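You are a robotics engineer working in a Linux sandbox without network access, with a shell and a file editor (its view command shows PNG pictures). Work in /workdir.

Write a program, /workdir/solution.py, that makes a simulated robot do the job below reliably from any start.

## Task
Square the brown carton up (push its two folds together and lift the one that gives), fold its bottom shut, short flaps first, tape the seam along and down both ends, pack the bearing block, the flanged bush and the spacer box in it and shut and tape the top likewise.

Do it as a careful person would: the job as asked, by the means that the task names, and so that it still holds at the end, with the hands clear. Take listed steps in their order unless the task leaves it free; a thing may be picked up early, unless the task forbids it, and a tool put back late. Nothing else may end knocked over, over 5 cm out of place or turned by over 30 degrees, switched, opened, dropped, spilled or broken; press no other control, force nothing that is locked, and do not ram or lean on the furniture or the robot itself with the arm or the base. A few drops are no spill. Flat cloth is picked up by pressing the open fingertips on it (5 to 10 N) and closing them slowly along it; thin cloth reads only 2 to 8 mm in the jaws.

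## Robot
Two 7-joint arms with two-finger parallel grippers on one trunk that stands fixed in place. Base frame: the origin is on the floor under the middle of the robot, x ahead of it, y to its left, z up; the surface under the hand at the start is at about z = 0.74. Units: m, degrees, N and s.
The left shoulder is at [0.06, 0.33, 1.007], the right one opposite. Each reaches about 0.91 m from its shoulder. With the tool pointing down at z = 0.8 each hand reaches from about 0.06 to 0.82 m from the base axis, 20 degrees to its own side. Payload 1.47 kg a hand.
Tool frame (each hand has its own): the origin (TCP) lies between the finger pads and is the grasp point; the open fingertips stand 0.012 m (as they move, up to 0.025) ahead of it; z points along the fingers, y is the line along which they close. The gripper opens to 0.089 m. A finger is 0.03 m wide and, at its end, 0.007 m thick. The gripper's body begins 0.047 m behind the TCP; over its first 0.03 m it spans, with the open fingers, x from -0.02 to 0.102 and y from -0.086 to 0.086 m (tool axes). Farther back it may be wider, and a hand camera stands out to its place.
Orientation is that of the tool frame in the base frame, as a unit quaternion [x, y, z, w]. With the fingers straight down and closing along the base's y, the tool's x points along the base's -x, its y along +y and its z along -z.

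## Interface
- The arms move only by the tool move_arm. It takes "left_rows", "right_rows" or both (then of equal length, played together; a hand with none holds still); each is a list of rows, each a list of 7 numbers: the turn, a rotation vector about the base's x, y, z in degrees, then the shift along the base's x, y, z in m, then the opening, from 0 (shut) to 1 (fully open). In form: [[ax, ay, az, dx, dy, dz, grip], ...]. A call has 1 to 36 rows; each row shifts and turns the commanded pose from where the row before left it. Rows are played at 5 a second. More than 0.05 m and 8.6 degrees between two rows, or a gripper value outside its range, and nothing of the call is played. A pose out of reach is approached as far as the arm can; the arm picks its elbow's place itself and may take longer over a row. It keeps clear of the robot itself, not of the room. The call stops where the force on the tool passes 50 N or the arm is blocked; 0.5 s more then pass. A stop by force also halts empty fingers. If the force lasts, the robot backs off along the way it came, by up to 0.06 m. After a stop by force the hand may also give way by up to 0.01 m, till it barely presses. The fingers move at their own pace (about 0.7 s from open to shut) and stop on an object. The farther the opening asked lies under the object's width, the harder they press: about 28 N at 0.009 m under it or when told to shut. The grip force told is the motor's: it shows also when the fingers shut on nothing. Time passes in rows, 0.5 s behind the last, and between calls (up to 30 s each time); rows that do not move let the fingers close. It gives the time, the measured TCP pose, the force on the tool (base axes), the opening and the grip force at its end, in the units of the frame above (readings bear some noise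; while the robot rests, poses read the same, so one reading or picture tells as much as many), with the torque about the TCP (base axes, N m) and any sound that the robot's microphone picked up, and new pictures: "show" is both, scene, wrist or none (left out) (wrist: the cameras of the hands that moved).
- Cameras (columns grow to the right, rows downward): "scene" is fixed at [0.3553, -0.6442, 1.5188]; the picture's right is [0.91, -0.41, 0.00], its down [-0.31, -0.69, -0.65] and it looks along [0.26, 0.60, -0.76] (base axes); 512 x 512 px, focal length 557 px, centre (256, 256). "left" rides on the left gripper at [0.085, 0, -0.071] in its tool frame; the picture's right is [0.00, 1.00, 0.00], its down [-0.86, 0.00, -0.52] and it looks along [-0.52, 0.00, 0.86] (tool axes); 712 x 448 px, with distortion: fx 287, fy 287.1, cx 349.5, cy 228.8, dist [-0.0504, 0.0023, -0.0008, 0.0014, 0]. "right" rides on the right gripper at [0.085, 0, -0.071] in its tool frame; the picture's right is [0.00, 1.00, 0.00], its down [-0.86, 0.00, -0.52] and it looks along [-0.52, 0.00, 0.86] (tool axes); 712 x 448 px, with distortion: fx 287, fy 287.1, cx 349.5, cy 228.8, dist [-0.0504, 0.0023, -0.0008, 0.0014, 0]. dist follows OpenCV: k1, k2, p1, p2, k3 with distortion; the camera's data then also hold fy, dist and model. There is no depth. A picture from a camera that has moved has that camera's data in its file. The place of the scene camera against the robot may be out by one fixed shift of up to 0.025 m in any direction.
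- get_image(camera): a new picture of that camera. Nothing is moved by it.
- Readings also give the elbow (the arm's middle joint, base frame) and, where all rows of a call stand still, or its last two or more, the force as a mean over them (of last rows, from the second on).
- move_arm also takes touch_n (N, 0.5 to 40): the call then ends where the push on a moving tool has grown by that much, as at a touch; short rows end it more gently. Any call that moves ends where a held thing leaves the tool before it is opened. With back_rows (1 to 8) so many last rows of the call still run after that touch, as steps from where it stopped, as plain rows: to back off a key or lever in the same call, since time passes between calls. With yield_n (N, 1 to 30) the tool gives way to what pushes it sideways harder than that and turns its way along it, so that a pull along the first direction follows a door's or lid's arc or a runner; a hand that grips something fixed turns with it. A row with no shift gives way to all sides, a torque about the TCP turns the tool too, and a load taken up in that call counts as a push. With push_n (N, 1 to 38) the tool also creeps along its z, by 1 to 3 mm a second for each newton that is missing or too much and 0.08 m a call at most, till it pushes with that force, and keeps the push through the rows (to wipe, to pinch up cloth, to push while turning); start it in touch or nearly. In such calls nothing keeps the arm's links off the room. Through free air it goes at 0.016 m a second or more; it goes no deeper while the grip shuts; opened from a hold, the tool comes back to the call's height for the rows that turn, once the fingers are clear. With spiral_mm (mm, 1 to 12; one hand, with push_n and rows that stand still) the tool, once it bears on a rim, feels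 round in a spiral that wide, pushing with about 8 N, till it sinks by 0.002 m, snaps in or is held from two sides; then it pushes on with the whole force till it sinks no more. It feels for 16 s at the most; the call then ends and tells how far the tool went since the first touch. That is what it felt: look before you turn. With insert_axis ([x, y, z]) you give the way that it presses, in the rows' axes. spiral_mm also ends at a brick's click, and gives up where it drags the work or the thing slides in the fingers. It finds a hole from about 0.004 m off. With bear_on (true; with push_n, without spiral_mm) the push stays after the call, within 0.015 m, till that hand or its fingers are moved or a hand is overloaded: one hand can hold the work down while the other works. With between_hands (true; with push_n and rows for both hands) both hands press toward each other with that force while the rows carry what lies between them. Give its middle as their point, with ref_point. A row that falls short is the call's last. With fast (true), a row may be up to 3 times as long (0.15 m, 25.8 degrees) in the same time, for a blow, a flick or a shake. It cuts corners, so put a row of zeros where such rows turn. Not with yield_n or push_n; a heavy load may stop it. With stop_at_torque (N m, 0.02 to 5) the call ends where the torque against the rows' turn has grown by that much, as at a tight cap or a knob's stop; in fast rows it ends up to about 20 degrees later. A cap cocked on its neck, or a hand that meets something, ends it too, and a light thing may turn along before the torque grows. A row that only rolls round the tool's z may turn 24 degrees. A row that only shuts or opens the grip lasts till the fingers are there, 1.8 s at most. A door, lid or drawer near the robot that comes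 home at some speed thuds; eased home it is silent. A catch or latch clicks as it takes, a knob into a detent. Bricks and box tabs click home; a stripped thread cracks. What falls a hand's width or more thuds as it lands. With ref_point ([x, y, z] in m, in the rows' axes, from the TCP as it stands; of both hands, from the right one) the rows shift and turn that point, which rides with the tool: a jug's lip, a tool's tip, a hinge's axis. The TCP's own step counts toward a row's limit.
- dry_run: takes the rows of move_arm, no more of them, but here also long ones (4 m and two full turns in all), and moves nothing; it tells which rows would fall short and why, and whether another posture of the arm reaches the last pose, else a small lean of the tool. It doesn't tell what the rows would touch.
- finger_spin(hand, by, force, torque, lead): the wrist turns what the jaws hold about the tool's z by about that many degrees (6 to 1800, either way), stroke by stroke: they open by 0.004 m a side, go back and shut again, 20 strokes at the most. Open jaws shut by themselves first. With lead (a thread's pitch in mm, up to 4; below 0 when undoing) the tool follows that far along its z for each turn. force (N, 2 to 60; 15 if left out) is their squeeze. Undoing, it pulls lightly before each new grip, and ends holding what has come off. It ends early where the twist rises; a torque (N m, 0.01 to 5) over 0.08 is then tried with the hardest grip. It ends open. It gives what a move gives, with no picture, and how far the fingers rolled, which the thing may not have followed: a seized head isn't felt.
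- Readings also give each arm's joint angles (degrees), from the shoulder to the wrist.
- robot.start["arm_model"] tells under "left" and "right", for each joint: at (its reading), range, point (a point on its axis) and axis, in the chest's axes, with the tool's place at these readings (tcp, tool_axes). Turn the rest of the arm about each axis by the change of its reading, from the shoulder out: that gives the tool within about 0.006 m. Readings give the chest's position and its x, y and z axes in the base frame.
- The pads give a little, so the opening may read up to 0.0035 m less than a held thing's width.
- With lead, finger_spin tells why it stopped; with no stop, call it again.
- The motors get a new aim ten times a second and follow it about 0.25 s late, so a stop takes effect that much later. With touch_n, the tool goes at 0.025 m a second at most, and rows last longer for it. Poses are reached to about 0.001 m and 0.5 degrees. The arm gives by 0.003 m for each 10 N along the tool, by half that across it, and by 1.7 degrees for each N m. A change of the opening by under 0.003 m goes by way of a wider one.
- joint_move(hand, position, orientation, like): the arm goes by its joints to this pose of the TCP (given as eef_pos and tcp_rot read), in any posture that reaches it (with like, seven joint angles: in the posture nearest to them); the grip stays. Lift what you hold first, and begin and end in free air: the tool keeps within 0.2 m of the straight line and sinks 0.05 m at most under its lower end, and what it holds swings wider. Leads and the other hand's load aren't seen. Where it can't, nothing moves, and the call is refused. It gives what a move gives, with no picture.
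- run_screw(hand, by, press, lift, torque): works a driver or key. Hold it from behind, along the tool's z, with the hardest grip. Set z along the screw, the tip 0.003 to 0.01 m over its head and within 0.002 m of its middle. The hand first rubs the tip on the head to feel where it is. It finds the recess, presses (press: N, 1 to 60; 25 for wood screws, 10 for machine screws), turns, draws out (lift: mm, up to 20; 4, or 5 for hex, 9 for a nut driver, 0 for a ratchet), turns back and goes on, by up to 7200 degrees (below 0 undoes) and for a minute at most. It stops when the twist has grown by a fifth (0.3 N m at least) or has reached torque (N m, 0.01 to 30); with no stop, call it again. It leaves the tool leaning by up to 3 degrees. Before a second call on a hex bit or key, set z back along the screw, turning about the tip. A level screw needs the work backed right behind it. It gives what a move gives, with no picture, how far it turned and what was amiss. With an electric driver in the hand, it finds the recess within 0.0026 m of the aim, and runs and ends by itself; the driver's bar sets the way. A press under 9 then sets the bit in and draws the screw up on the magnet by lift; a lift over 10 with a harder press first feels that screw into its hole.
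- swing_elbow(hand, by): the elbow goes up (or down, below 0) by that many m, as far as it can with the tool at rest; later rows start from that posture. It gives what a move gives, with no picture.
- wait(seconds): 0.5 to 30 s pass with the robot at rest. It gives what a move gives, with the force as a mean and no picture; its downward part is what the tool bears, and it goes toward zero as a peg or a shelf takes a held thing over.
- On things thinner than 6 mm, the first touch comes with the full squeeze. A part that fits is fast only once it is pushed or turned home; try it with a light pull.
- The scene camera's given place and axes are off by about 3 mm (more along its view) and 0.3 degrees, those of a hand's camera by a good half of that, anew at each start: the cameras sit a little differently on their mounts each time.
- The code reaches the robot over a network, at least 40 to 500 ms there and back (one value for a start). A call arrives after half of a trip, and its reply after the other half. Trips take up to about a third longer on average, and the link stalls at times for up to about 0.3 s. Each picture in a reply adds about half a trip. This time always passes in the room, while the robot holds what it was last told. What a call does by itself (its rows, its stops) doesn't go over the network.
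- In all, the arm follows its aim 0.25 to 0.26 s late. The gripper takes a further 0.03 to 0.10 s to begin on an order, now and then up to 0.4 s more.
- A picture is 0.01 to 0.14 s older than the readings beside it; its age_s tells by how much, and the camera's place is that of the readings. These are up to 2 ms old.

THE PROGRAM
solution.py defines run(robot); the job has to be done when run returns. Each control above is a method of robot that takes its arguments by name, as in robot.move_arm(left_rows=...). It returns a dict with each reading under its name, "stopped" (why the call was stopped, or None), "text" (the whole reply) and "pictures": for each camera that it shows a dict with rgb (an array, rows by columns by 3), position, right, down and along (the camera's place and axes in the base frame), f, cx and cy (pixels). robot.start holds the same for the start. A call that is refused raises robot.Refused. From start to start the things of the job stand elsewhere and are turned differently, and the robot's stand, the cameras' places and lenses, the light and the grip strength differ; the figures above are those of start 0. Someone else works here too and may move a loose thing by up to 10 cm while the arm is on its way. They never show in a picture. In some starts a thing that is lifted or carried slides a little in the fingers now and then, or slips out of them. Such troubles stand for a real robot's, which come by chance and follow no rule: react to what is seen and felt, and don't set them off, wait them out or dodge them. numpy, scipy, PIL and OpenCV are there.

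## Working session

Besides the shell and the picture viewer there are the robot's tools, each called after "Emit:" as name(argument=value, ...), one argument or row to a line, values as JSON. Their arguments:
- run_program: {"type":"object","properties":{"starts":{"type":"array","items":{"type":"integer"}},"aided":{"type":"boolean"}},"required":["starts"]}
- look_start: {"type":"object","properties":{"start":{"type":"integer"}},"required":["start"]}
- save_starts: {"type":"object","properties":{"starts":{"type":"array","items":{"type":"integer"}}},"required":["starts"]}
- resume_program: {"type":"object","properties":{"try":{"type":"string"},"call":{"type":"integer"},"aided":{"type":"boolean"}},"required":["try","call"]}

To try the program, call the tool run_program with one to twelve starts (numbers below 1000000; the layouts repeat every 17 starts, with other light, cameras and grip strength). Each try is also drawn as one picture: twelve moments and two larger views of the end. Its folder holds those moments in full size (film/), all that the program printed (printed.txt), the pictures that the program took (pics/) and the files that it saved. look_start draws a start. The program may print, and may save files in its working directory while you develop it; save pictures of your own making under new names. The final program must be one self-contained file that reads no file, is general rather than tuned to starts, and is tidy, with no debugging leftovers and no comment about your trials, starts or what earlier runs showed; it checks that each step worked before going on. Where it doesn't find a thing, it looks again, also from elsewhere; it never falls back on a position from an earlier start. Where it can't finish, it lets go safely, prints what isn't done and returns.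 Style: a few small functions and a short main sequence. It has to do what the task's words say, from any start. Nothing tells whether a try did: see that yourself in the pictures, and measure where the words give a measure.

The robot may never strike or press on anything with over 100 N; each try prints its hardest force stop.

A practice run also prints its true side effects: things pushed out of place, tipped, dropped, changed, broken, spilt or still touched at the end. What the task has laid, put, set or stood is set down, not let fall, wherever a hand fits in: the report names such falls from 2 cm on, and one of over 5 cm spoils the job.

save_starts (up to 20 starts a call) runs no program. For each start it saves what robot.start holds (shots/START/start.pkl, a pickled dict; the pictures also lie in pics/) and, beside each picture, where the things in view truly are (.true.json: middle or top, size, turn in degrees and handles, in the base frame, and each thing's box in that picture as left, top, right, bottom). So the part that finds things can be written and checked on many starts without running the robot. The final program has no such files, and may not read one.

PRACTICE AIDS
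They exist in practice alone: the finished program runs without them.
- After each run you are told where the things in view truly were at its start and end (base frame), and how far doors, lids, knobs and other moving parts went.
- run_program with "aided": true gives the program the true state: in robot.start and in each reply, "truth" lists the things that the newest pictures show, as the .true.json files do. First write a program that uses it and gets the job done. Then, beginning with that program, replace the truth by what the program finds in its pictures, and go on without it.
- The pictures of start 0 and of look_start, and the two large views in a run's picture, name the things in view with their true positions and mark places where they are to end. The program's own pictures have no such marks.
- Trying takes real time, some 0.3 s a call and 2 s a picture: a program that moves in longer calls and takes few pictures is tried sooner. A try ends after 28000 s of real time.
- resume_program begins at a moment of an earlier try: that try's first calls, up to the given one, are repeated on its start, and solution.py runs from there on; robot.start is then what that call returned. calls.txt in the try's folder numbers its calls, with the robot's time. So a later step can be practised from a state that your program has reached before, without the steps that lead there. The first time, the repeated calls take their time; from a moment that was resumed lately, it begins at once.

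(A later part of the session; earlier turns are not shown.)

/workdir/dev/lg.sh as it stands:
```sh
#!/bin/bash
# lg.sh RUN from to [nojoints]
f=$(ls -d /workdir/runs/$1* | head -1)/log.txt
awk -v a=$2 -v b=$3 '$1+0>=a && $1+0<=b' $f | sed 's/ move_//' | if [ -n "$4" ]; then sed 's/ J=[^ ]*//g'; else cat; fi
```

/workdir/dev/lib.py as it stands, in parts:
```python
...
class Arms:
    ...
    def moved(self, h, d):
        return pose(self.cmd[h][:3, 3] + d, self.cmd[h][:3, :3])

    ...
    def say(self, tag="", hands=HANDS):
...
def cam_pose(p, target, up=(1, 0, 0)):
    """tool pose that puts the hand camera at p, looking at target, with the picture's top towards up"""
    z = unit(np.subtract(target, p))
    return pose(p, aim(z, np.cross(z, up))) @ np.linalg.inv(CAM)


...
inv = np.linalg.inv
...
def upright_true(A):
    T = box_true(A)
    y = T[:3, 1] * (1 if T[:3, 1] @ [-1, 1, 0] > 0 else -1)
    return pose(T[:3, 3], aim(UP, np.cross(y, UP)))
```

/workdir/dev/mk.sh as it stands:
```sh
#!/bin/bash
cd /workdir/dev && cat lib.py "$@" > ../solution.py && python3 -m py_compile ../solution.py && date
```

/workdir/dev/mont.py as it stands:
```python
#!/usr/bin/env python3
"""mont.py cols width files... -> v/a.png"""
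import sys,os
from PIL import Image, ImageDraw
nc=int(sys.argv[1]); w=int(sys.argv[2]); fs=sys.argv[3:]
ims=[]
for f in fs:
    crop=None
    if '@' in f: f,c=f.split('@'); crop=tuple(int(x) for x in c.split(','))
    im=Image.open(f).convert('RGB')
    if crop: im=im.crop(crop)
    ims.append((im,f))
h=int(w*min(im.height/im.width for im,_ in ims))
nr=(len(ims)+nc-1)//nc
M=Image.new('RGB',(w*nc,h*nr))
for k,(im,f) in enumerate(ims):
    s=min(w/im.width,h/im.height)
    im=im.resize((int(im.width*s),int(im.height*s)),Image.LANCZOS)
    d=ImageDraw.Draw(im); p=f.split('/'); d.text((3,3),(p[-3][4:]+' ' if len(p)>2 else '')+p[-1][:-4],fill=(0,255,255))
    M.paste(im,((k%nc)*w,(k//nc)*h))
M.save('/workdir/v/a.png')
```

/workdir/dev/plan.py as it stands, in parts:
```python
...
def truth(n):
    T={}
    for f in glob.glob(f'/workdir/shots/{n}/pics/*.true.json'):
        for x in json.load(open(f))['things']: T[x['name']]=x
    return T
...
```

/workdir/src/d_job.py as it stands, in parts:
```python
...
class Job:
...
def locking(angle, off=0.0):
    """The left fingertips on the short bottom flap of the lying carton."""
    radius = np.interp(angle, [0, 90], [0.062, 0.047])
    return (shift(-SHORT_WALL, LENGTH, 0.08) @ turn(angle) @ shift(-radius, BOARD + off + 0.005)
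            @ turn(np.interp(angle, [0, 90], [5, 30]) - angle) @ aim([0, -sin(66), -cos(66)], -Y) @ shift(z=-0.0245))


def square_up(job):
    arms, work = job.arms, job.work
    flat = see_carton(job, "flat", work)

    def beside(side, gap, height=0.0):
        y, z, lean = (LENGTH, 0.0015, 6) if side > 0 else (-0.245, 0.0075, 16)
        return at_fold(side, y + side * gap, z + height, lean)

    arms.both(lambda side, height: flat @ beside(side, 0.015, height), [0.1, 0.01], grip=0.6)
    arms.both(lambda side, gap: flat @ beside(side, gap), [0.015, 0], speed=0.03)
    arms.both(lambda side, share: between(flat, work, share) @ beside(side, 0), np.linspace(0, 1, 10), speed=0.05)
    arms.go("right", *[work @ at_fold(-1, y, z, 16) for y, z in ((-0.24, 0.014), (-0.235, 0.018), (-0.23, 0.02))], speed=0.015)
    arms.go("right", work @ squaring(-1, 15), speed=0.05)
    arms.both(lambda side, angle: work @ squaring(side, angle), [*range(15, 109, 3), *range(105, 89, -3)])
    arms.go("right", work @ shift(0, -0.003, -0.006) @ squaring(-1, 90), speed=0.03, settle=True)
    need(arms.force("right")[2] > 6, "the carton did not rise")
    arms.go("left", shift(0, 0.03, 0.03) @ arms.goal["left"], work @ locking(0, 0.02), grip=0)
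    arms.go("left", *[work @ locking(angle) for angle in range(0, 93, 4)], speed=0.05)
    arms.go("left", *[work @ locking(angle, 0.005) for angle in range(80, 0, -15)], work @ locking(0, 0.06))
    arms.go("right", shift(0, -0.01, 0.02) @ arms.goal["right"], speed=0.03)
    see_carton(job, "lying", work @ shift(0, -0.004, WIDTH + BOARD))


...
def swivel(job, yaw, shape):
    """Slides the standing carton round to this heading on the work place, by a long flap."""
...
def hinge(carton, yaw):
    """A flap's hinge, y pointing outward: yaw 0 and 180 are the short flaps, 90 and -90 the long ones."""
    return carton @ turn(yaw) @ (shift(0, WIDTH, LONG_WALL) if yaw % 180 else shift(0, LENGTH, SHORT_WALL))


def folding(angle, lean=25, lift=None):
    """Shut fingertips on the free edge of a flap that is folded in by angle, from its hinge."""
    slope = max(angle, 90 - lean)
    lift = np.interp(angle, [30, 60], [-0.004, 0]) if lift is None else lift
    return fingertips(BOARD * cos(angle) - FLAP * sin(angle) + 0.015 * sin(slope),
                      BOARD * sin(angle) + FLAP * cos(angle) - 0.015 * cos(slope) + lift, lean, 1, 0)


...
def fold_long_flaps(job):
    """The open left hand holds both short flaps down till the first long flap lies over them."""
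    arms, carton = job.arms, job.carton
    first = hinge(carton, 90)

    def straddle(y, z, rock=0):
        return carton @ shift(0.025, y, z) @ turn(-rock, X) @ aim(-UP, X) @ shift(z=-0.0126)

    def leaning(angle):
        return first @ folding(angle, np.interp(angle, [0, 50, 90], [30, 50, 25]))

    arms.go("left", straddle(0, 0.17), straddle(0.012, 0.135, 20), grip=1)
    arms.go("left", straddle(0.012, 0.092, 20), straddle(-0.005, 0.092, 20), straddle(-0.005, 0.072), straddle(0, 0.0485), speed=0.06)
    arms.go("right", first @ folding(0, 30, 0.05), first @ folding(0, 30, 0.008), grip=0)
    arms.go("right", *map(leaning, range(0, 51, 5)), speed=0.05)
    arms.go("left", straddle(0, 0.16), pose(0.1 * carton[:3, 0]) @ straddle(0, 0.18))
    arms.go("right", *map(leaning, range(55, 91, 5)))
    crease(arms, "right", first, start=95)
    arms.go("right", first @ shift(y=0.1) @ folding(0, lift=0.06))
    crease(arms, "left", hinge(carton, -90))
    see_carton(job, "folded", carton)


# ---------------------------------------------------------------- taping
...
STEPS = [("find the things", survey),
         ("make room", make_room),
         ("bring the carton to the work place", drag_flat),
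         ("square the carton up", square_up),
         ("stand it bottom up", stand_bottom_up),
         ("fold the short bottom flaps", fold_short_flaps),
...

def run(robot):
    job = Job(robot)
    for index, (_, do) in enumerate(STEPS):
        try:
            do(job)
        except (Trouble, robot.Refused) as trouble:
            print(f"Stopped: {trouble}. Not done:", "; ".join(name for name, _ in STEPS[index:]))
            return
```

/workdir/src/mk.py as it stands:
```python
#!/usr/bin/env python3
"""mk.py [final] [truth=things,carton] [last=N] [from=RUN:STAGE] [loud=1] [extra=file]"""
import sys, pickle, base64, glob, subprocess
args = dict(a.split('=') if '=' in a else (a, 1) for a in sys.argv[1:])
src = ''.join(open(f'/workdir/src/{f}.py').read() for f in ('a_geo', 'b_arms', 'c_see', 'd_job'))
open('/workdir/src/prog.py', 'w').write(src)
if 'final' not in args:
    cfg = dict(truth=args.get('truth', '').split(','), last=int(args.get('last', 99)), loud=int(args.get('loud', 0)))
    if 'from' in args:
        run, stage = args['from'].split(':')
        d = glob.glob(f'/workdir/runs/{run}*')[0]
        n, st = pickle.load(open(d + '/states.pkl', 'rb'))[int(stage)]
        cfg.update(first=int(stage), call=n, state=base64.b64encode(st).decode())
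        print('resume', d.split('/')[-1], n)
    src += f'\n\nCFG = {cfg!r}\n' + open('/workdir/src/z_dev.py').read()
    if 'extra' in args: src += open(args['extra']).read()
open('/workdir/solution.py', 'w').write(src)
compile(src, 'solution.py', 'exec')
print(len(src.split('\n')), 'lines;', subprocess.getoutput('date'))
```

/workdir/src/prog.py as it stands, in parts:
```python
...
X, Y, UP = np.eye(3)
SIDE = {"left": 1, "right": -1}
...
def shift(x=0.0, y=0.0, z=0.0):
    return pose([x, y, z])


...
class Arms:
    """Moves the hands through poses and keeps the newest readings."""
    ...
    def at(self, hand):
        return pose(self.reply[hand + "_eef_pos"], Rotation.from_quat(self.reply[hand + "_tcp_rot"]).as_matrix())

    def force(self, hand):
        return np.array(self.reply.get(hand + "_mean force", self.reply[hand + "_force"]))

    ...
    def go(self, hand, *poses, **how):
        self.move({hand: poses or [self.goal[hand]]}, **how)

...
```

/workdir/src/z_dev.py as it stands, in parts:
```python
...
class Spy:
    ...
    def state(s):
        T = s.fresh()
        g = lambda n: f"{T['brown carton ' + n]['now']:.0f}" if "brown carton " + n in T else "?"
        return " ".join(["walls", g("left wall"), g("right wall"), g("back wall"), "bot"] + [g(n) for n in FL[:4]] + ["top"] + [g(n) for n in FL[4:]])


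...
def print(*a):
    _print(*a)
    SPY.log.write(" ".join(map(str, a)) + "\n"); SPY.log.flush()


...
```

View /workdir/runs/028_start16/film.png

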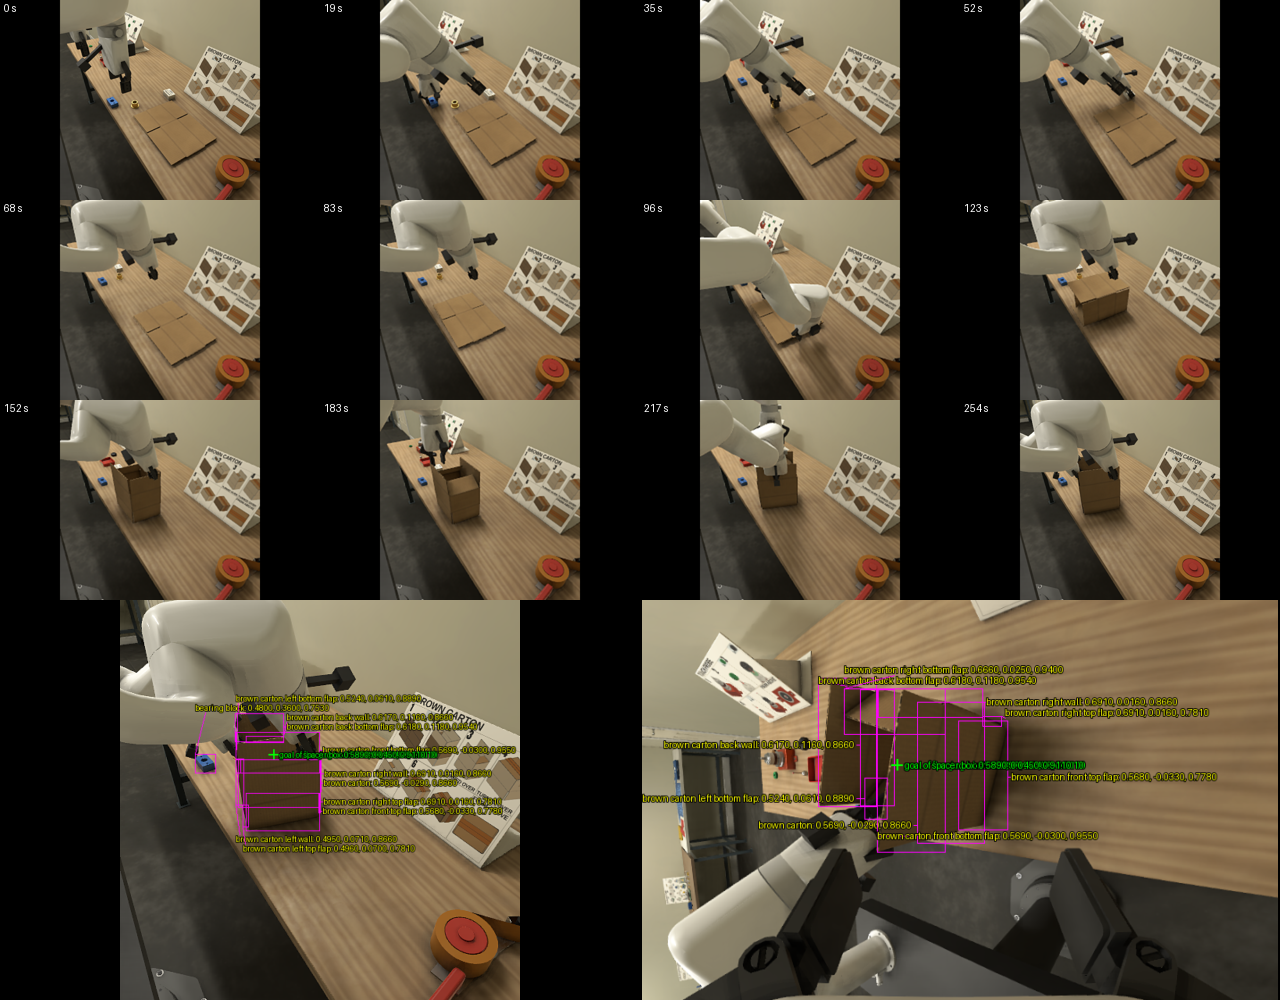

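```bash
cd /workdir/src; python3 - <<'E'
import re
s=open('d_job.py').read()
old=s[s.index('    arms.go("left", straddle(0, 0.17), straddle(0.012'):s.index('    arms.go("left", straddle(0, 0.16), pose')]
new='''    arms.go("right", first @ folding(0, 30, 0.05), first @ folding(0, 30, 0.008), grip=0)
    arms.go("right", leaning(0), speed=0.04)
    arms.go("left", straddle(0, 0.17), straddle(0.014, 0.135, 20), grip=1)
    arms.go("left", straddle(0.014, 0.095, 20), straddle(-0.009, 0.095, 20), speed=0.06)
    peek("left")
    arms.go("left", straddle(-0.007, 0.072), straddle(-0.003, 0.0485), speed=0.06)
    peek("left")
    arms.go("right", *map(leaning, range(0, 51, 5)), speed=0.05)
    peek("right")
'''
s=s.replace(old,new).replace("range(0, 93, 4)], speed","range(0, 101, 4)], speed").replace("[0, 90], [5, 30]) - angle","[0, 90], [5, 25]) - angle")
open('d_job.py','w').write(s)
s=open('z_dev.py').read()
s=s.replace('def run(robot):','''def peek(*cams):
    for cam in cams:
        SPY.get_image(camera=cam)
    print("  peek", SPY.n, SPY.state())


def run(robot):''')
open('z_dev.py','w').write(s)
E
./mk.py truth=things,carton from=028_start16:6; grep -n "" /workdir/runs/028_start16/calls.txt | sed -n '1,3p;102,106p' | cut -c1-150
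```

```text
resume 028_start16 103
855 lines; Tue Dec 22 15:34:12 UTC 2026
1:1 4.2 s joint_move
2:2 7.8 s joint_move
3:3 8.6 s move_arm
102:102 198.3 s get_image
103:103 198.5 s get_image
104:104 202.2 s move_arm
105:105 205.2 s move_arm
106:106 209.2 s move_arm
```

Emit:
resume_program(
  try="028_start16",
  call=103,
  aided=true,
)

```text
start 16: the program ran to its end; ended at 255 s after 32 calls; force stops 0; side effects: carton left bottom is still touched; picture: runs/029_start16/film.png
truly, at the start (base frame, m): brown carton middle [0.63, -0.145, 0.742], turned -90.0 degrees; bearing block middle [0.454, 0.109, 0.753], turned -87.0 degrees; brown carton inside top [0.585, -0.145, 0.818], turned -90.0 degrees; flanged bush middle [0.553, 0.025, 0.755], turned 26.0 degrees; spacer box middle [0.768, 0.0, 0.755], turned 84.0 degrees; brown carton back bottom flap middle [0.541, -0.295, 0.751], turned to 0.0 degrees (shut 90.0, open 0.0); brown carton front bottom flap middle [0.541, -0.145, 0.742], turned to 0.0 degrees (shut 90.0, open 0.0); brown carton left bottom flap middle [0.545, -0.12, 0.748], turned to 0.0 degrees (shut 90.0, open 0.0); brown carton right bottom flap middle [0.545, -0.32, 0.744], turned to -0.0 degrees (shut 90.0, open 0.0); brown carton back wall middle [0.63, -0.295, 0.751], turned to 178.0 degrees (shut 90.0, open 0.0); brown carton left wall middle [0.63, -0.12, 0.748], turned to 2.0 degrees (shut 90.0, open 0.0); brown carton right wall middle [0.63, -0.32, 0.744], turned to 2.0 degrees (shut 90.0, open 0.0)
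truly, at the end (base frame, m): brown carton middle [0.569, -0.032, 0.866], turned -20.0 degrees; bearing block middle [0.48, 0.36, 0.753], turned -87.0 degrees; brown carton inside top [0.596, 0.041, 0.911], turned -20.0 degrees; flanged bush middle [0.6, 0.36, 0.755], turned 25.0 degrees; brown carton left bottom flap middle [0.532, 0.062, 0.89], turned to 127.2 degrees (shut 90.0, open 0.0); brown carton left wall middle [0.504, 0.074, 0.866], turned to 86.8 degrees (shut 90.0, open 0.0); brown carton front bottom flap middle [0.569, -0.032, 0.955], turned to -1.5 degrees (shut 90.0, open 0.0); brown carton back bottom flap middle [0.63, 0.111, 0.954], turned to -1.4 degrees (shut 90.0, open 0.0); brown carton back wall middle [0.63, 0.11, 0.866], turned to 93.2 degrees (shut 90.0, open 0.0); brown carton left top flap middle [0.504, 0.074, 0.781], turned to -0.6 degrees (shut 90.0, open 0.0); brown carton right bottom flap middle [0.671, 0.015, 0.94], turned to 44.4 degrees (shut 90.0, open 0.0); brown carton front top flap middle [0.569, -0.033, 0.778], turned to -1.3 degrees (shut 90.0, open 0.0); brown carton back top flap middle [0.628, 0.103, 0.777], turned to 9.5 degrees (shut 90.0, open 0.0); brown carton right wall middle [0.695, 0.004, 0.866], turned to 86.8 degrees (shut 90.0, open 0.0); brown carton right top flap middle [0.695, 0.004, 0.781], turned to 0.8 degrees (shut 90.0, open 0.0)
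truly, parts that move: brown carton back bottom flap turns from 90 (shut) to 0 (open) degrees: 0 at the start, -6.8 to 0 on the way, -1.4 at the end; brown carton front bottom flap turns from 90 (shut) to 0 (open) degrees: 0 at the start, -5 to 9 on the way, -1.5 at the end; brown carton left bottom flap turns from 90 (shut) to 0 (open) degrees: 0 at the start, 0 to 127.2 on the way, 127.2 at the end; brown carton right bottom flap turns from 90 (shut) to 0 (open) degrees: -0 at the start, -0 to 90.5 on the way, 44.4 at the end; brown carton back wall turns from 90 (shut) to 0 (open) degrees: 178 at the start, 68 to 178 on the way, 93.2 at the end; brown carton left wall turns from 90 (shut) to 0 (open) degrees: 2 at the start, 2 to 112 on the way, 86.8 at the end; brown carton right wall turns from 90 (shut) to 0 (open) degrees: 2 at the start, 2 to 112 on the way, 86.8 at the end; brown carton back top flap turns from 90 (shut) to 0 (open) degrees: 0 at the start, -0.6 to 19 on the way, 9.5 at the end
S6 fold the long bottom flaps call 103 t=198
  peek 108 walls 85 85 95 bot 57 44 -3 -2 top 0 -0 -1 1
  peek 110 walls 87 87 93 bot 75 68 -1 -1 top 0 -0 2 0
! FORCE 111 t=214 move_ fold_long_flaps:528 |l p=[0.575,0.022,0.93] e=[0,3,3],1 F=[-0.7,5.9,5.5] w=89.6 J=[13,28,22,87,-12,67,104] |r p=[0.551,-0.048,1.003] e=[6,-10,20],2 F=[-6.8,-14.7,27.4] w=0.0 J=[-3,-1,26,126,72,33,80]
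  peek 112 walls 89 89 91 bot 76 68 9 -1 top -1 1 -9 19
  126 folded: off plan [45.3,-15.8,2.4] ((0.0008), (0.0)) vis n/a walls 84 84 96 bot 46 44 -2 -2 top -1 1 2 5
S7 tape the bottom call 126 t=238
TROUBLE 135 Trouble('the flaps do not lie where they should') ['tape:628', 'bear_down:613']
```

```bash
cd /workdir; grep "##" runs/020_start5/printed.txt | cut -c1-200; dev/lg.sh 029 104 111 1; ls runs/029_start16/pics/*.png | tr '\n' ' '; python3 dev/mont.py 3 600 $(ls runs/029_start16/pics/*.png | head -3)
```

```text
## left short t=209 walls L/R/B 87.4 87.4 92.6 | bot LRFB 86.9 62.4 -1.4 -1.4 | top 0.0 -0.0 0.7 0.7 | [0.483, -0.017, 0.866] yaw -90.0 tilt 90 | F [0.7, 0.1, -0.7] [0.1, -0.9, -0.2]
## turned t=221 walls L/R/B 87.4 87.4 92.6 | bot LRFB 79.4 62.4 0.0 -1.4 | top 0.0 -0.0 -0.0 0.7 | [0.519, -0.132, 0.866] yaw -20.0 tilt 90 | F [-0.1, 0.6, 0.3] [0.6, 0.0, -1.2]
## held t=229 walls L/R/B 87.4 87.4 92.6 | bot LRFB 87.6 87.6 -0.0 -1.4 | top 0.0 -0.0 0.5 0.2 | [0.519, -0.133, 0.866] yaw -20.0 tilt 90 | F [-1.3, -0.4, 4.7] [0.2, -0.2, -0.2]
## 50 t=234 walls L/R/B 88.0 88.0 92.0 | bot LRFB 88.5 88.4 45.6 -1.4 | top 0.0 -0.0 -1.1 2.9 | [0.522, -0.13, 0.866] yaw -20.0 tilt 90 | F [1.0, 1.4, 3.0] [-2.2, -2.4, 5.3]
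## 95 t=238 walls L/R/B 87.6 87.6 92.4 | bot LRFB 89.9 89.9 90.3 -1.4 | top 0.0 -0.0 -0.4 3.0 | [0.523, -0.127, 0.866] yaw -20.0 tilt 90 | F [0.5, 0.5, 0.7] [-0.8, -0.4, 6.3]
## first t=241 walls L/R/B 87.4 87.4 92.6 | bot LRFB 88.6 83.8 43.8 -1.3 | top 0.0 -0.0 0.3 2.1 | [0.522, -0.128, 0.866] yaw -20.0 tilt 90 | F [-0.3, -0.1, -0.5] [-0.4, 0.0, 0.5]
## 95 t=249 walls L/R/B 89.7 89.7 90.3 | bot LRFB 90.0 90.0 37.4 90.3 | top 0.0 -0.0 0.5 -0.0 | [0.527, -0.133, 0.866] yaw -20.0 tilt 90 | F [0.3, 0.0, 6.0] [-0.7, -0.1, 0.4]
## second t=252 walls L/R/B 89.2 89.2 90.8 | bot LRFB 86.5 87.1 37.4 44.7 | top 0.0 -0.0 0.5 0.3 | [0.526, -0.132, 0.866] yaw -20.0 tilt 90 | F [0.3, 0.3, -0.3] [0.3, -0.3, -0.5]
104 t=203 fold_long_flaps:521 |r p=[0.526,-0.085,1.021] e=[0,0,0],0 F=[0.5,0.1,0.7] w=0.0
105 t=204 fold_long_flaps:522 |r p=[0.526,-0.085,1.014] e=[1,0,6],1 F=[-1.0,-0.1,8.4] w=0.0
106 t=207 fold_long_flaps:523 |l p=[0.556,0.028,1.012] e=[0,-1,-1],0 F=[-0.4,-1.7,0.9] w=88.7 |r p=[0.526,-0.085,1.013] e=[1,0,5],0 F=[-0.8,-1.6,5.0] w=0.0
107 t=209 fold_long_flaps:524 |l p=[0.575,0.022,0.974] e=[-2,3,2],1 F=[-3.3,6.6,6.6] w=89.5 |r p=[0.528,-0.088,1.013] e=[3,-4,5],1 F=[-0.1,-5.1,5.5] w=0.0
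108 t=209 get_i fold_long_flaps:525/peek:823
109 t=211 fold_long_flaps:526 |l p=[0.574,0.02,0.933] e=[0,1,6],0 F=[-3.7,5.9,10.4] w=90.3 |r p=[0.527,-0.087,1.012] e=[2,-2,4],1 F=[0.8,-2.9,3.6] w=0.0
110 t=211 get_i fold_long_flaps:527/peek:823
111 t=214 fold_long_flaps:528 |l p=[0.575,0.022,0.93] e=[0,3,3],1 F=[-0.7,5.9,5.5] w=89.6 |r p=[0.551,-0.048,1.003] e=[6,-10,20],2 F=[-6.8,-14.7,27.4] w=0.0 FORCE
runs/029_start16/pics/131_right.png runs/029_start16/pics/137_left.png runs/029_start16/pics/139_left.png runs/029_start16/pics/142_right.png runs/029_start16/pics/156_left.png runs/029_start16/pics/157_right.png 
```

View /workdir/v/a.png

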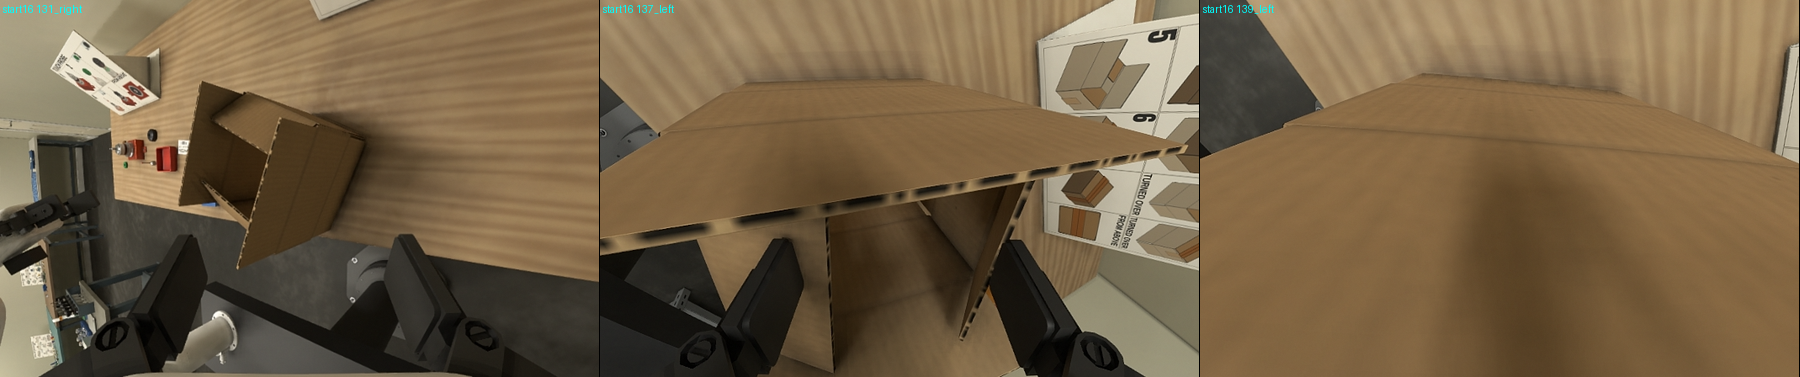

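```bash
cd /workdir/dev; cat > e13.py <<'E'

def run(robot):
    A = Arms(robot)
    A.grip = dict(left=1, right=0)
    state(A, "start", "scene")
    A.go("right", A.moved("right", [0, -0.03, 0.04])); state(A, "off", "right"); B = upright_true(A); print(B)
    for c in ([-0.16, -0.16, 0.24, 1], [-0.06, -0.2, 0.15, 1]):
        T = cam_pose((B @ c)[:3], (B @ [0.0, 0, 0.06, 1])[:3], UP if c[2] > 0.2 else [0.3, 0, 1])
        if c[2] < 0.2: T = cam_pose((B @ c)[:3], (B @ [0.0, 0, 0.06, 1])[:3], -UP)
        A.go("right", T, T, T, grip=1); A.say(); state(A, "look", "right")
    for n in ("left", "right"): print(A.truth[f"brown carton {n} bottom flap"])
    print(inv(B) @ A.at("left"))
E
./mk.sh e13.py; sed -n '1p;108,112p' ../runs/029_start16/calls.txt
```

```text
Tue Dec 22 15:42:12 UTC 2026
1 4.2 s joint_move
108 209.2 s get_image
109 210.9 s move_arm
110 211.0 s get_image
111 213.8 s move_arm
112 213.9 s get_image
```

Emit:
resume_program(
  try="029_start16",
  call=110,
  aided=true,
)

```text
start 16: the program ran to its end; ended at 224 s after 7 calls; force stops 0; side effects: carton left bottom is still touched; carton front bottom is still touched; picture: runs/030_start16/film.png
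truly, at the start (base frame, m): brown carton middle [0.63, -0.145, 0.742], turned -90.0 degrees; bearing block middle [0.454, 0.109, 0.753], turned -87.0 degrees; brown carton inside top [0.585, -0.145, 0.818], turned -90.0 degrees; flanged bush middle [0.553, 0.025, 0.755], turned 26.0 degrees; spacer box middle [0.768, 0.0, 0.755], turned 84.0 degrees; brown carton back bottom flap middle [0.541, -0.295, 0.751], turned to 0.0 degrees (shut 90.0, open 0.0); brown carton front bottom flap middle [0.541, -0.145, 0.742], turned to 0.0 degrees (shut 90.0, open 0.0); brown carton left bottom flap middle [0.545, -0.12, 0.748], turned to 0.0 degrees (shut 90.0, open 0.0); brown carton right bottom flap middle [0.545, -0.32, 0.744], turned to -0.0 degrees (shut 90.0, open 0.0); brown carton back wall middle [0.63, -0.295, 0.751], turned to 178.0 degrees (shut 90.0, open 0.0); brown carton left wall middle [0.63, -0.12, 0.748], turned to 2.0 degrees (shut 90.0, open 0.0); brown carton right wall middle [0.63, -0.32, 0.744], turned to 2.0 degrees (shut 90.0, open 0.0)
truly, at the end (base frame, m): brown carton middle [0.543, -0.076, 0.866], turned -29.0 degrees; flanged bush middle [0.6, 0.36, 0.755], turned 25.0 degrees; spacer box middle [0.643, 0.48, 0.755], turned 84.0 degrees; brown carton back bottom flap middle [0.623, 0.056, 0.955], turned to -1.4 degrees (shut 90.0, open 0.0); brown carton right bottom flap middle [0.649, -0.045, 0.94], turned to 44.6 degrees (shut 90.0, open 0.0); brown carton back wall middle [0.623, 0.056, 0.866], turned to 92.6 degrees (shut 90.0, open 0.0); brown carton front bottom flap middle [0.543, -0.075, 0.955], turned to 0.4 degrees (shut 90.0, open 0.0); brown carton right wall middle [0.672, -0.059, 0.867], turned to 87.4 degrees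 (shut 90.0, open 0.0); brown carton back top flap middle [0.623, 0.056, 0.778], turned to 0.3 degrees (shut 90.0, open 0.0); brown carton front top flap middle [0.543, -0.075, 0.778], turned to 1.3 degrees (shut 90.0, open 0.0); brown carton right top flap middle [0.672, -0.059, 0.782], turned to -0.0 degrees (shut 90.0, open 0.0); leaflet middle [0.969, -0.22, 0.873], turned -90.0 degrees
truly, parts that move: brown carton back bottom flap turns from 90 (shut) to 0 (open) degrees: 0 at the start, -1.5 to 0 on the way, -1.4 at the end; brown carton front bottom flap turns from 90 (shut) to 0 (open) degrees: 0 at the start, -3.3 to 0.4 on the way, 0.4 at the end; brown carton left bottom flap turns from 90 (shut) to 0 (open) degrees: 0 at the start, 0 to 78.2 on the way, 78.2 at the end; brown carton right bottom flap turns from 90 (shut) to 0 (open) degrees: -0 at the start, -0 to 69.1 on the way, 44.6 at the end; brown carton back wall turns from 90 (shut) to 0 (open) degrees: 178 at the start, 92.6 to 178 on the way, 92.6 at the end; brown carton left wall turns from 90 (shut) to 0 (open) degrees: 2 at the start, 2 to 87.4 on the way, 87.4 at the end; brown carton right wall turns from 90 (shut) to 0 (open) degrees: 2 at the start, 2 to 87.4 on the way, 87.4 at the end; brown carton front top flap turns from 90 (shut) to 0 (open) degrees: 0.6 at the start, -1.1 to 2.1 on the way, 1.3 at the end
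## start t=211 walls L/R/B 87.1 87.1 92.9 | bot LRFB 74.8 67.7 -0.8 -1.4 | top 0.0 -0.0 1.7 0.1 | [0.54, -0.073, 0.866] yaw -29.0 tilt 90 | F [-4.1, 5.0, 10.7] [0.2, -2.3, 4.4]
## off t=212 walls L/R/B 87.1 87.1 92.9 | bot LRFB 76.3 69.0 -1.3 -1.4 | top 0.0 -0.0 2.1 -0.3 | [0.54, -0.075, 0.866] yaw -29.0 tilt 90 | F [-1.8, 3.0, 6.9] [-0.7, 0.6, -0.3]
[[ 0.4969 -0.8678  0.      0.5805]
 [ 0.8678  0.4969  0.     -0.0092]
 [-0.      0.      1.      0.8663]
 [ 0.      0.      0.      1.    ]]
 t=219.1 | l p=[0.5736 0.0186 0.9308] e=[-0.8 -1.6 -2.1] ea=0.1 F=[-1.8, 2.2, 6.0] w=0.0894 | r p=[ 0.6238 -0.1673  1.0084] e=[-0.4  2.9 -4.5] ea=0.8 F=[-0.6, 0.2, 0.6] w=0.0886
## look t=219 walls L/R/B 87.1 87.1 92.9 | bot LRFB 76.6 69.1 -1.3 -1.4 | top 0.0 -0.0 2.0 -0.3 | [0.542, -0.076, 0.866] yaw -29.0 tilt 90 | F [-1.8, 2.2, 6.0] [-0.6, 0.2, 0.6]
 t=224.0 | l p=[0.5749 0.0189 0.9303] e=[ 0.5 -1.3 -2.6] ea=0.4 F=[2.5, 0.3, 4.5] w=0.088 | r p=[ 0.6442 -0.0889  1.0042] e=[-4.  -8.3 -3.8] ea=21.2 F=[0.2, -1.2, -0.3] w=0.0886
## look t=224 walls L/R/B 87.4 87.4 92.6 | bot LRFB 78.2 44.6 0.4 -1.4 | top 0.0 -0.0 1.3 0.3 | [0.543, -0.076, 0.866] yaw -29.0 tilt 90 | F [2.5, 0.3, 4.5] [0.2, -1.2, -0.3]
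{'name': 'brown carton left bottom flap', 'centre': [0.526, 0.02, 0.921], 'handles': [[0.563, 0.025, 0.927]], 'moves': 'turns', 'axis': [0.52, 0.85, 0.0], 'pivot': [0.494, 0.039, 0.913], 'now': 78.2, 'shut_open': [90.0, 0.0], 't': 224.0}
{'name': 'brown carton right bottom flap', 'centre': [0.649, -0.045, 0.94], 'handles': [[0.619, -0.055, 0.962]], 'moves': 'turns', 'axis': [-0.52, -0.85, 0.0], 'pivot': [0.672, -0.059, 0.913], 'now': 44.6, 'shut_open': [90.0, 0.0], 't': 224.0}
[[ 0.9949  0.1012 -0.0009  0.0216]
 [ 0.1012 -0.9949  0.0027  0.0188]
 [-0.0006 -0.0028 -1.      0.064 ]
 [ 0.      0.      0.      1.    ]]
```

```bash
cd /workdir; ls runs/030_start16/pics/*.png | tr '\n' ' '; python3 dev/mont.py 2 712 $(ls runs/030_start16/pics/*right.png | tail -2)
```

```text
runs/030_start16/pics/141_left.png runs/030_start16/pics/142_scene.png runs/030_start16/pics/144_right.png runs/030_start16/pics/146_right.png runs/030_start16/pics/149_right.png 
```

View /workdir/v/a.png

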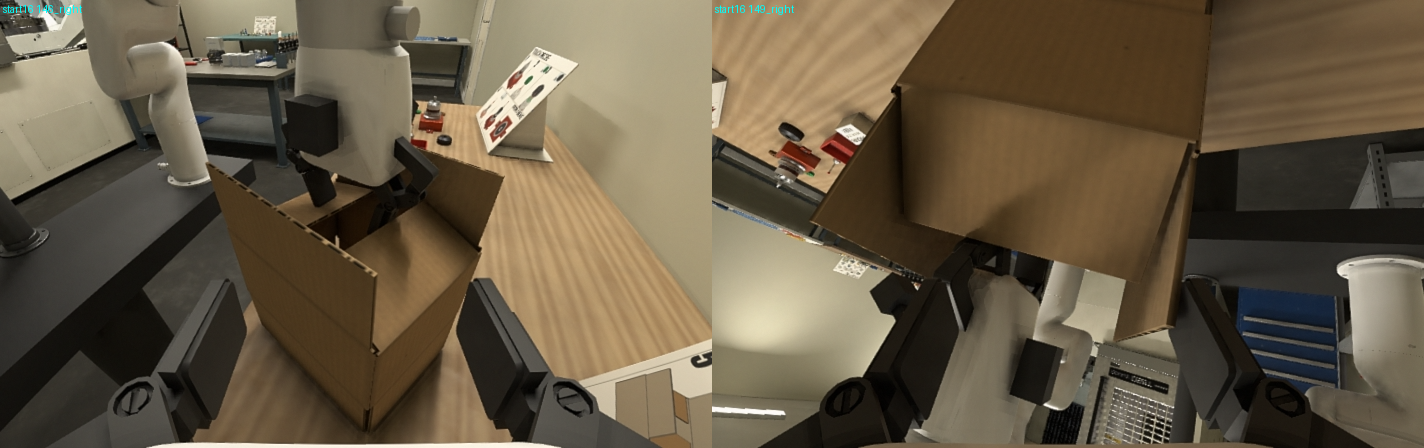

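```bash
cd /workdir; grep -h "##" runs/019_start5/printed.txt | cut -c1-200 | sed 's/| top.*yaw/yaw/'; echo; grep -h "##" runs/013_start5/printed.txt runs/014_start5/printed.txt runs/015_start5/printed.txt| cut -c1-200 | sed 's/| top.*yaw/yaw/'
```

```text
## at 10 t=179 walls L/R/B 86.3 86.3 93.7 | bot LRFB 52.4 10.3 -0.6 0.0 yaw -89.0 tilt 90 | F [1.7, -0.9, 0.3] [-0.4, -0.6, 9.8]
## at 30 t=181 walls L/R/B 86.3 86.3 93.7 | bot LRFB 52.4 30.0 -0.6 0.0 yaw -89.0 tilt 90 | F [-0.9, 0.0, -0.4] [0.8, -0.7, 6.5]
## at 60 t=183 walls L/R/B 86.4 86.4 93.6 | bot LRFB 52.4 58.2 -0.6 -1.1 yaw -89.0 tilt 90 | F [-0.5, -0.3, 0.2] [-0.2, 0.3, 2.6]
## at 88 t=186 walls L/R/B 87.4 87.4 92.6 | bot LRFB 52.4 84.9 -0.6 -1.5 yaw -89.0 tilt 90 | F [0.1, 0.3, 0.3] [1.1, 1.1, 3.7]
## at 95 t=187 walls L/R/B 87.4 87.4 92.6 | bot LRFB 52.4 92.7 -0.6 -1.5 yaw -89.0 tilt 90 | F [0.2, 1.2, 0.1] [1.7, -0.5, 2.7]
## at 102 t=188 walls L/R/B 87.4 87.4 92.6 | bot LRFB 52.4 99.5 -0.6 -1.5 yaw -90.0 tilt 90 | F [0.1, 0.2, 0.5] [0.1, 0.1, 2.7]
## at 110 t=190 walls L/R/B 87.3 87.3 92.7 | bot LRFB 52.4 107.9 -0.6 -1.5 yaw -90.0 tilt 90 | F [0.0, 0.0, 0.0] [0.3, -0.2, 3.4]
## at 120 t=191 walls L/R/B 87.1 87.1 92.9 | bot LRFB 52.4 117.5 -0.6 -1.4 yaw -89.0 tilt 90 | F [-0.6, 0.0, -0.3] [1.0, 0.3, 2.1]
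## back t=196 walls L/R/B 87.4 87.4 92.6 | bot LRFB 52.3 94.5 -0.6 -1.4 yaw -90.0 tilt 90 | F [-0.9, -0.2, 0.1] [0.2, 0.4, -0.3]
## turned t=206 walls L/R/B 86.5 86.5 93.5 | bot LRFB 52.3 62.6 -0.4 -1.4 yaw -103.0 tilt 90 | F [0.8, -0.1, 0.0] [-0.5, 0.6, 1.1]

## sweep 75 t=51 walls L/R/B 75.8 75.8 104.2 | bot LRFB 0.0 -0.0 0.1 0.0 yaw -90.0 tilt 0 | F [-0.3, 1.9, -0.2] [1.2, -1.7, 4.0]
## sweep 40 t=56 walls L/R/B 39.9 39.9 140.1 | bot LRFB 0.0 -0.0 0.1 0.0 yaw -90.0 tilt 0 | F [-0.9, 1.3, 4.5] [0.0, -2.7, 3.5]
## sweep 107 t=63 walls L/R/B 108.3 108.3 71.7 | bot LRFB 0.0 -0.0 0.2 0.0 yaw -90.0 tilt 0 | F [-0.2, 0.6, -0.2] [-0.2, -0.9, 3.5]
## sweep 75 t=99 walls L/R/B 76.7 76.7 103.3 | bot LRFB 0.0 -0.0 0.1 0.0 yaw -90.0 tilt 0 | F [-0.3, 0.1, -0.1] [-1.8, -1.5, 5.2]
## sweep 40 t=105 walls L/R/B 39.8 39.8 140.2 | bot LRFB 0.0 -0.0 0.1 0.0 yaw -90.0 tilt 0 | F [0.3, 2.2, 4.5] [0.5, -2.0, 1.3]
## sweep 107 t=112 walls L/R/B 107.6 107.6 72.4 | bot LRFB 0.0 -0.0 0.1 0.0 yaw -90.0 tilt 0 | F [0.2, -0.5, 0.4] [0.3, 0.2, 3.3]
## left away t=114 walls L/R/B 107.7 107.7 72.3 | bot LRFB 0.0 -0.0 0.1 0.0 yaw -90.0 tilt 0 | F [0.7, -0.4, -0.4] [-0.2, 0.4, 3.9]
## sweep 140 t=119 walls L/R/B 135.0 135.0 45.0 | bot LRFB 0.0 -0.0 0.1 0.0 yaw -90.0 tilt 0 | F [-0.2, -0.6, -0.5] [-1.9, -6.0, 17.5]
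## sweep 170 t=122 walls L/R/B 135.0 135.0 45.0 | bot LRFB 0.0 -0.0 0.1 0.0 yaw -90.0 tilt 0 | F [-0.1, 0.0, -0.5] [0.6, -0.9, 5.7]
## held t=52 walls L/R/B 88.7 88.7 91.3 | bot LRFB 0.0 -0.0 ? 0.0 | top 0.0 -0.0 0.1 0.0 | ? | F [0.2, -0.8, -0.1] [0.8, -0.7, 5.0]
## at 40 t=64 walls L/R/B 88.8 88.8 91.2 | bot LRFB 38.9 -0.0 0.1 0.0 yaw -89.0 tilt 0 | F [-0.7, 3.0, -0.9] [0.8, -2.2, 6.7]
## back t=66 walls L/R/B 89.1 89.1 90.9 | bot LRFB 18.3 -0.0 0.1 0.0 yaw -89.0 tilt 0 | F [-0.1, 0.4, -0.3] [0.3, -1.4, 5.7]
## at 90 t=72 walls L/R/B 88.6 88.6 91.4 | bot LRFB 88.6 -0.0 0.1 0.0 yaw -90.0 tilt 0 | F [-1.1, 1.3, -0.8] [1.9, -1.1, 5.3]
## back t=76 walls L/R/B 88.8 88.8 91.2 | bot LRFB 46.7 -0.0 0.1 0.0 yaw -90.0 tilt 0 | F [-0.9, -0.4, -0.1] [1.1, -1.1, 6.0]
## at 90 t=81 walls L/R/B 88.6 88.6 91.4 | bot LRFB 87.0 -0.0 0.1 0.0 yaw -91.0 tilt 0 | F [-1.4, 1.4, -1.7] [1.2, -0.5, 5.6]
## back t=85 walls L/R/B 88.7 88.7 91.3 | bot LRFB 48.5 -0.0 0.1 0.0 yaw -91.0 tilt 0 | F [0.1, 0.1, 0.9] [1.3, -1.2, 5.1]
## at 120 t=92 walls L/R/B 87.4 87.4 92.6 | bot LRFB 88.5 -0.0 0.1 0.0 yaw -101.0 tilt 0 | F [-1.0, 0.3, -0.5] [1.2, 0.1, 4.4]
## back t=97 walls L/R/B 87.2 87.2 92.8 | bot LRFB 52.9 -0.0 0.1 0.0 yaw -102.0 tilt 0 | F [0.0, -0.3, -0.4] [0.3, -1.7, 6.2]
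## at 140 t=104 walls L/R/B 87.2 87.2 92.8 | bot LRFB 52.5 -0.0 0.1 0.0 yaw -102.0 tilt 0 | F [-0.3, 0.9, 0.0] [0.2, -0.8, 6.0]
## back t=110 walls L/R/B 87.1 87.1 92.9 | bot LRFB 52.5 -0.0 0.1 0.0 yaw -102.0 tilt 0 | F [-0.8, 0.7, -0.5] [0.3, -1.3, 4.5]
## at 160 t=118 walls L/R/B 87.1 87.1 92.9 | bot LRFB 52.7 -0.0 0.1 0.0 yaw -102.0 tilt 0 | F [0.1, -0.4, 0.1] [0.0, -1.6, 5.6]
## back t=125 walls L/R/B 87.1 87.1 92.9 | bot LRFB 52.7 -0.0 0.1 0.0 yaw -102.0 tilt 0 | F [-0.5, -0.2, -0.4] [0.9, -1.0, 5.1]
## at 172 t=133 walls L/R/B 87.0 87.0 93.0 | bot LRFB 52.4 -0.0 0.1 0.0 yaw -102.0 tilt 0 | F [-0.5, -0.4, -0.8] [0.3, -0.3, 5.8]
## back t=140 walls L/R/B 87.0 87.0 93.0 | bot LRFB 52.4 -0.0 0.1 0.0 yaw -102.0 tilt 0 | F [-0.3, -0.7, 0.3] [0.5, -1.3, 5.2]
## released t=144 walls L/R/B 86.1 86.1 93.9 | bot LRFB 52.4 -0.0 -0.9 0.0 yaw -102.0 tilt 0 | F [-0.3, -0.2, 1.0] [-0.6, -0.3, -1.0]
## at 45 t=162 walls L/R/B 86.7 86.7 93.3 | bot LRFB 52.2 37.6 -0.0 0.0 yaw -103.0 tilt 0 | F [0.9, 2.8, 7.5] [-2.7, -3.8, 0.6]
## at 85 t=165 walls L/R/B 86.7 86.7 93.3 | bot LRFB 52.2 40.6 -0.0 0.0 yaw -102.0 tilt 0 | F [2.6, 1.7, 5.9] [-5.7, -2.5, 0.3]
## back t=169 walls L/R/B 86.5 86.5 93.5 | bot LRFB 52.1 20.3 -0.3 0.0 yaw -102.0 tilt 0 | F [1.4, 0.9, 4.9] [0.9, 0.0, -0.5]
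## free t=170 walls L/R/B 86.5 86.5 93.5 | bot LRFB 52.1 20.3 -0.3 0.0 yaw -102.0 tilt 0 | F [-0.2, 0.2, 0.5] [0.0, 0.3, 0.3]
```

```bash
cd /workdir/src; cat > x1.py <<'E'

def crease2(arms, hand, flap):
    arms.go(hand, flap @ folding(0, lift=0.05), flap @ folding(0, lift=0.008), grip=0)
    lo = 0
    for top in (95, 105, 115):
        arms.go(hand, *[flap @ folding(angle) for angle in range(lo, top + 1, 5)], speed=0.05); lo = top
        peek(hand); print(arms.force(hand))
    arms.go(hand, *[flap @ folding(angle, lift=0) for angle in (100, 85, 70, 55, 40)], flap @ folding(10, lift=0.05)); peek(hand)

def fsf(job):
    for hand, yaw in ("left", 0), ("right", 180):
        crease2(job.arms, hand, hinge(job.carton, yaw))
        job.arms.go(hand, shift(0, 0.1 * SIDE[hand], 0.03) @ job.arms.goal[hand])
    swivel(job, np.interp(job.work[0, 3], [0.48, 0.56], [58, 68]), "half shut")
STEPS[5] = STEPS[10] = ("short", fsf)
E
python3 - <<'E'
s=open('d_job.py').read()
old=s[s.index('    arms.go("right", leaning(0), speed=0.04)'):s.index('    peek("left")\n    arms.go("right", *map(leaning, range(0, 51')]
new='''    arms.go("left", straddle(0, 0.17), straddle(0, 0.11), grip=1)
    arms.go("left", straddle(0, 0.0465), speed=0.06)
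'''
s=s.replace(old,new)
open('d_job.py','w').write(s)
E
./mk.py truth=things,carton from=028_start16:5 extra=x1.py
```

```text
resume 028_start16 83
867 lines; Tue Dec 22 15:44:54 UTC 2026
```

Emit:
resume_program(
  try="028_start16",
  call=83,
  aided=true,
)

```text
start 16: the program ran to its end; ended at 301 s after 80 calls; force stops 0; side effects: tape gun is still touched; picture: runs/031_start16/film.png
truly, at the start (base frame, m): brown carton middle [0.63, -0.145, 0.742], turned -90.0 degrees; bearing block middle [0.454, 0.109, 0.753], turned -87.0 degrees; brown carton inside top [0.585, -0.145, 0.818], turned -90.0 degrees; flanged bush middle [0.553, 0.025, 0.755], turned 26.0 degrees; spacer box middle [0.768, 0.0, 0.755], turned 84.0 degrees; brown carton back bottom flap middle [0.541, -0.295, 0.751], turned to 0.0 degrees (shut 90.0, open 0.0); brown carton front bottom flap middle [0.541, -0.145, 0.742], turned to 0.0 degrees (shut 90.0, open 0.0); brown carton left bottom flap middle [0.545, -0.12, 0.748], turned to 0.0 degrees (shut 90.0, open 0.0); brown carton right bottom flap middle [0.545, -0.32, 0.744], turned to -0.0 degrees (shut 90.0, open 0.0); brown carton back wall middle [0.63, -0.295, 0.751], turned to 178.0 degrees (shut 90.0, open 0.0); brown carton left wall middle [0.63, -0.12, 0.748], turned to 2.0 degrees (shut 90.0, open 0.0); brown carton right wall middle [0.63, -0.32, 0.744], turned to 2.0 degrees (shut 90.0, open 0.0)
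truly, at the end (base frame, m): brown carton middle [0.539, -0.067, 0.866], turned -21.0 degrees; bearing block middle [0.48, 0.36, 0.753], turned -87.0 degrees; brown carton inside top [0.567, 0.004, 0.911], turned -21.0 degrees; flanged bush middle [0.6, 0.36, 0.755], turned 25.0 degrees; spacer box middle [0.643, 0.48, 0.755], turned 84.0 degrees; brown carton left bottom flap middle [0.508, 0.027, 0.913], turned to 90.0 degrees (shut 90.0, open 0.0); red tape gun middle [0.608, -0.015, 1.072], turned -136.0 degrees; brown carton left wall middle [0.473, 0.041, 0.866], turned to 89.5 degrees (shut 90.0, open 0.0); brown carton front bottom flap middle [0.553, -0.032, 0.917], turned to 90.3 degrees (shut 90.0, open 0.0); brown carton back bottom flap middle [0.582, 0.04, 0.917], turned to 90.3 degrees (shut 90.0, open 0.0); brown carton back wall middle [0.596, 0.076, 0.866], turned to 90.5 degrees (shut 90.0, open 0.0); brown carton right bottom flap middle [0.627, -0.019, 0.913], turned to 90.0 degrees (shut 90.0, open 0.0); brown carton left top flap middle [0.473, 0.041, 0.782], turned to 0.0 degrees (shut 90.0, open 0.0); brown carton right wall middle [0.662, -0.033, 0.866], turned to 89.5 degrees (shut 90.0, open 0.0); brown carton front top flap middle [0.539, -0.067, 0.778], turned to 0.5 degrees (shut 90.0, open 0.0); brown carton back top flap middle [0.596, 0.075, 0.778], turned to 1.3 degrees (shut 90.0, open 0.0)
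truly, parts that move: brown carton back bottom flap turns from 90 (shut) to 0 (open) degrees: 0 at the start, -1.5 to 90.3 on the way, 90.3 at the end; brown carton front bottom flap turns from 90 (shut) to 0 (open) degrees: 0 at the start, -1.5 to 90.3 on the way, 90.3 at the end; brown carton left bottom flap turns from 90 (shut) to 0 (open) degrees: 0 at the start, 0 to 113.6 on the way, 90 at the end; brown carton right bottom flap turns from 90 (shut) to 0 (open) degrees: -0 at the start, -0 to 110.9 on the way, 90 at the end; brown carton back wall turns from 90 (shut) to 0 (open) degrees: 178 at the start, 68 to 178 on the way, 90.5 at the end; brown carton left wall turns from 90 (shut) to 0 (open) degrees: 2 at the start, 2 to 112 on the way, 89.5 at the end; brown carton right wall turns from 90 (shut) to 0 (open) degrees: 2 at the start, 2 to 112 on the way, 89.5 at the end; brown carton back top flap turns from 90 (shut) to 0 (open) degrees: 0 at the start, -0.6 to 4.3 on the way, 1.3 at the end
S5 short call 83 t=157
  peek 86 walls 87 87 93 bot 92 -0 -2 0 top 0 -0 2 -1
[ 1.2 -0.3  2.7]
  peek 88 walls 87 87 93 bot 103 -0 -1 0 top 0 -0 2 -0
[ 1.1 -0.3  3.1]
  peek 90 walls 87 87 93 bot 114 -0 -1 0 top 0 -0 1 -0
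[ 1.1 -1.1  3.4]
  peek 92 walls 87 87 93 bot 67 -0 -1 0 top 0 -0 1 0
  peek 96 walls 87 87 93 bot 58 92 -1 -2 top 0 -0 1 0
[ 1.2 -0.7  2.5]
  peek 98 walls 87 87 93 bot 58 102 -1 -2 top 0 -0 1 0
[ 1.  -0.2  2.1]
  peek 100 walls 87 87 93 bot 58 111 -1 -2 top 0 -0 1 0
[-0.8  0.5  2.7]
  peek 102 walls 87 87 93 bot 58 71 -1 -1 top 0 -0 1 0
  115 half shut: off plan [-0.2,-3.6,-1.3] ((0.0008), (0.0)) vis n/a walls 87 87 93 bot 58 57 -0 -1 top 0 -0 1 1
S6 fold the long bottom flaps call 115 t=205
  peek 119 walls 87 87 93 bot 90 90 -2 -2 top 0 -0 1 1
  peek 121 walls 88 88 92 bot 91 90 47 -2 top 0 -0 -1 3
  135 folded: off plan [5.2,-1.9,1.5] ((0.0008), (0.0)) vis n/a walls 90 90 90 bot 86 87 35 42 top 0 -0 1 -1
S7 tape the bottom call 135 t=243
! STOP 163 t=301 move_ tape:630 |l p=[0.493,0.031,0.949] e=[-1,-1,-18],0 F=[0.1,-1.0,0.9] w=44.4 J=[-50,-31,84,132,49,28,161] STOP row 4 (left hand): the held thing left the tool; the comman
TROUBLE 163 Slipped('stopped in row 4 (left hand): the held thing left the tool; the commanded pose is now the measured one') ['tape:630', 'go:171', 'move:149']
```

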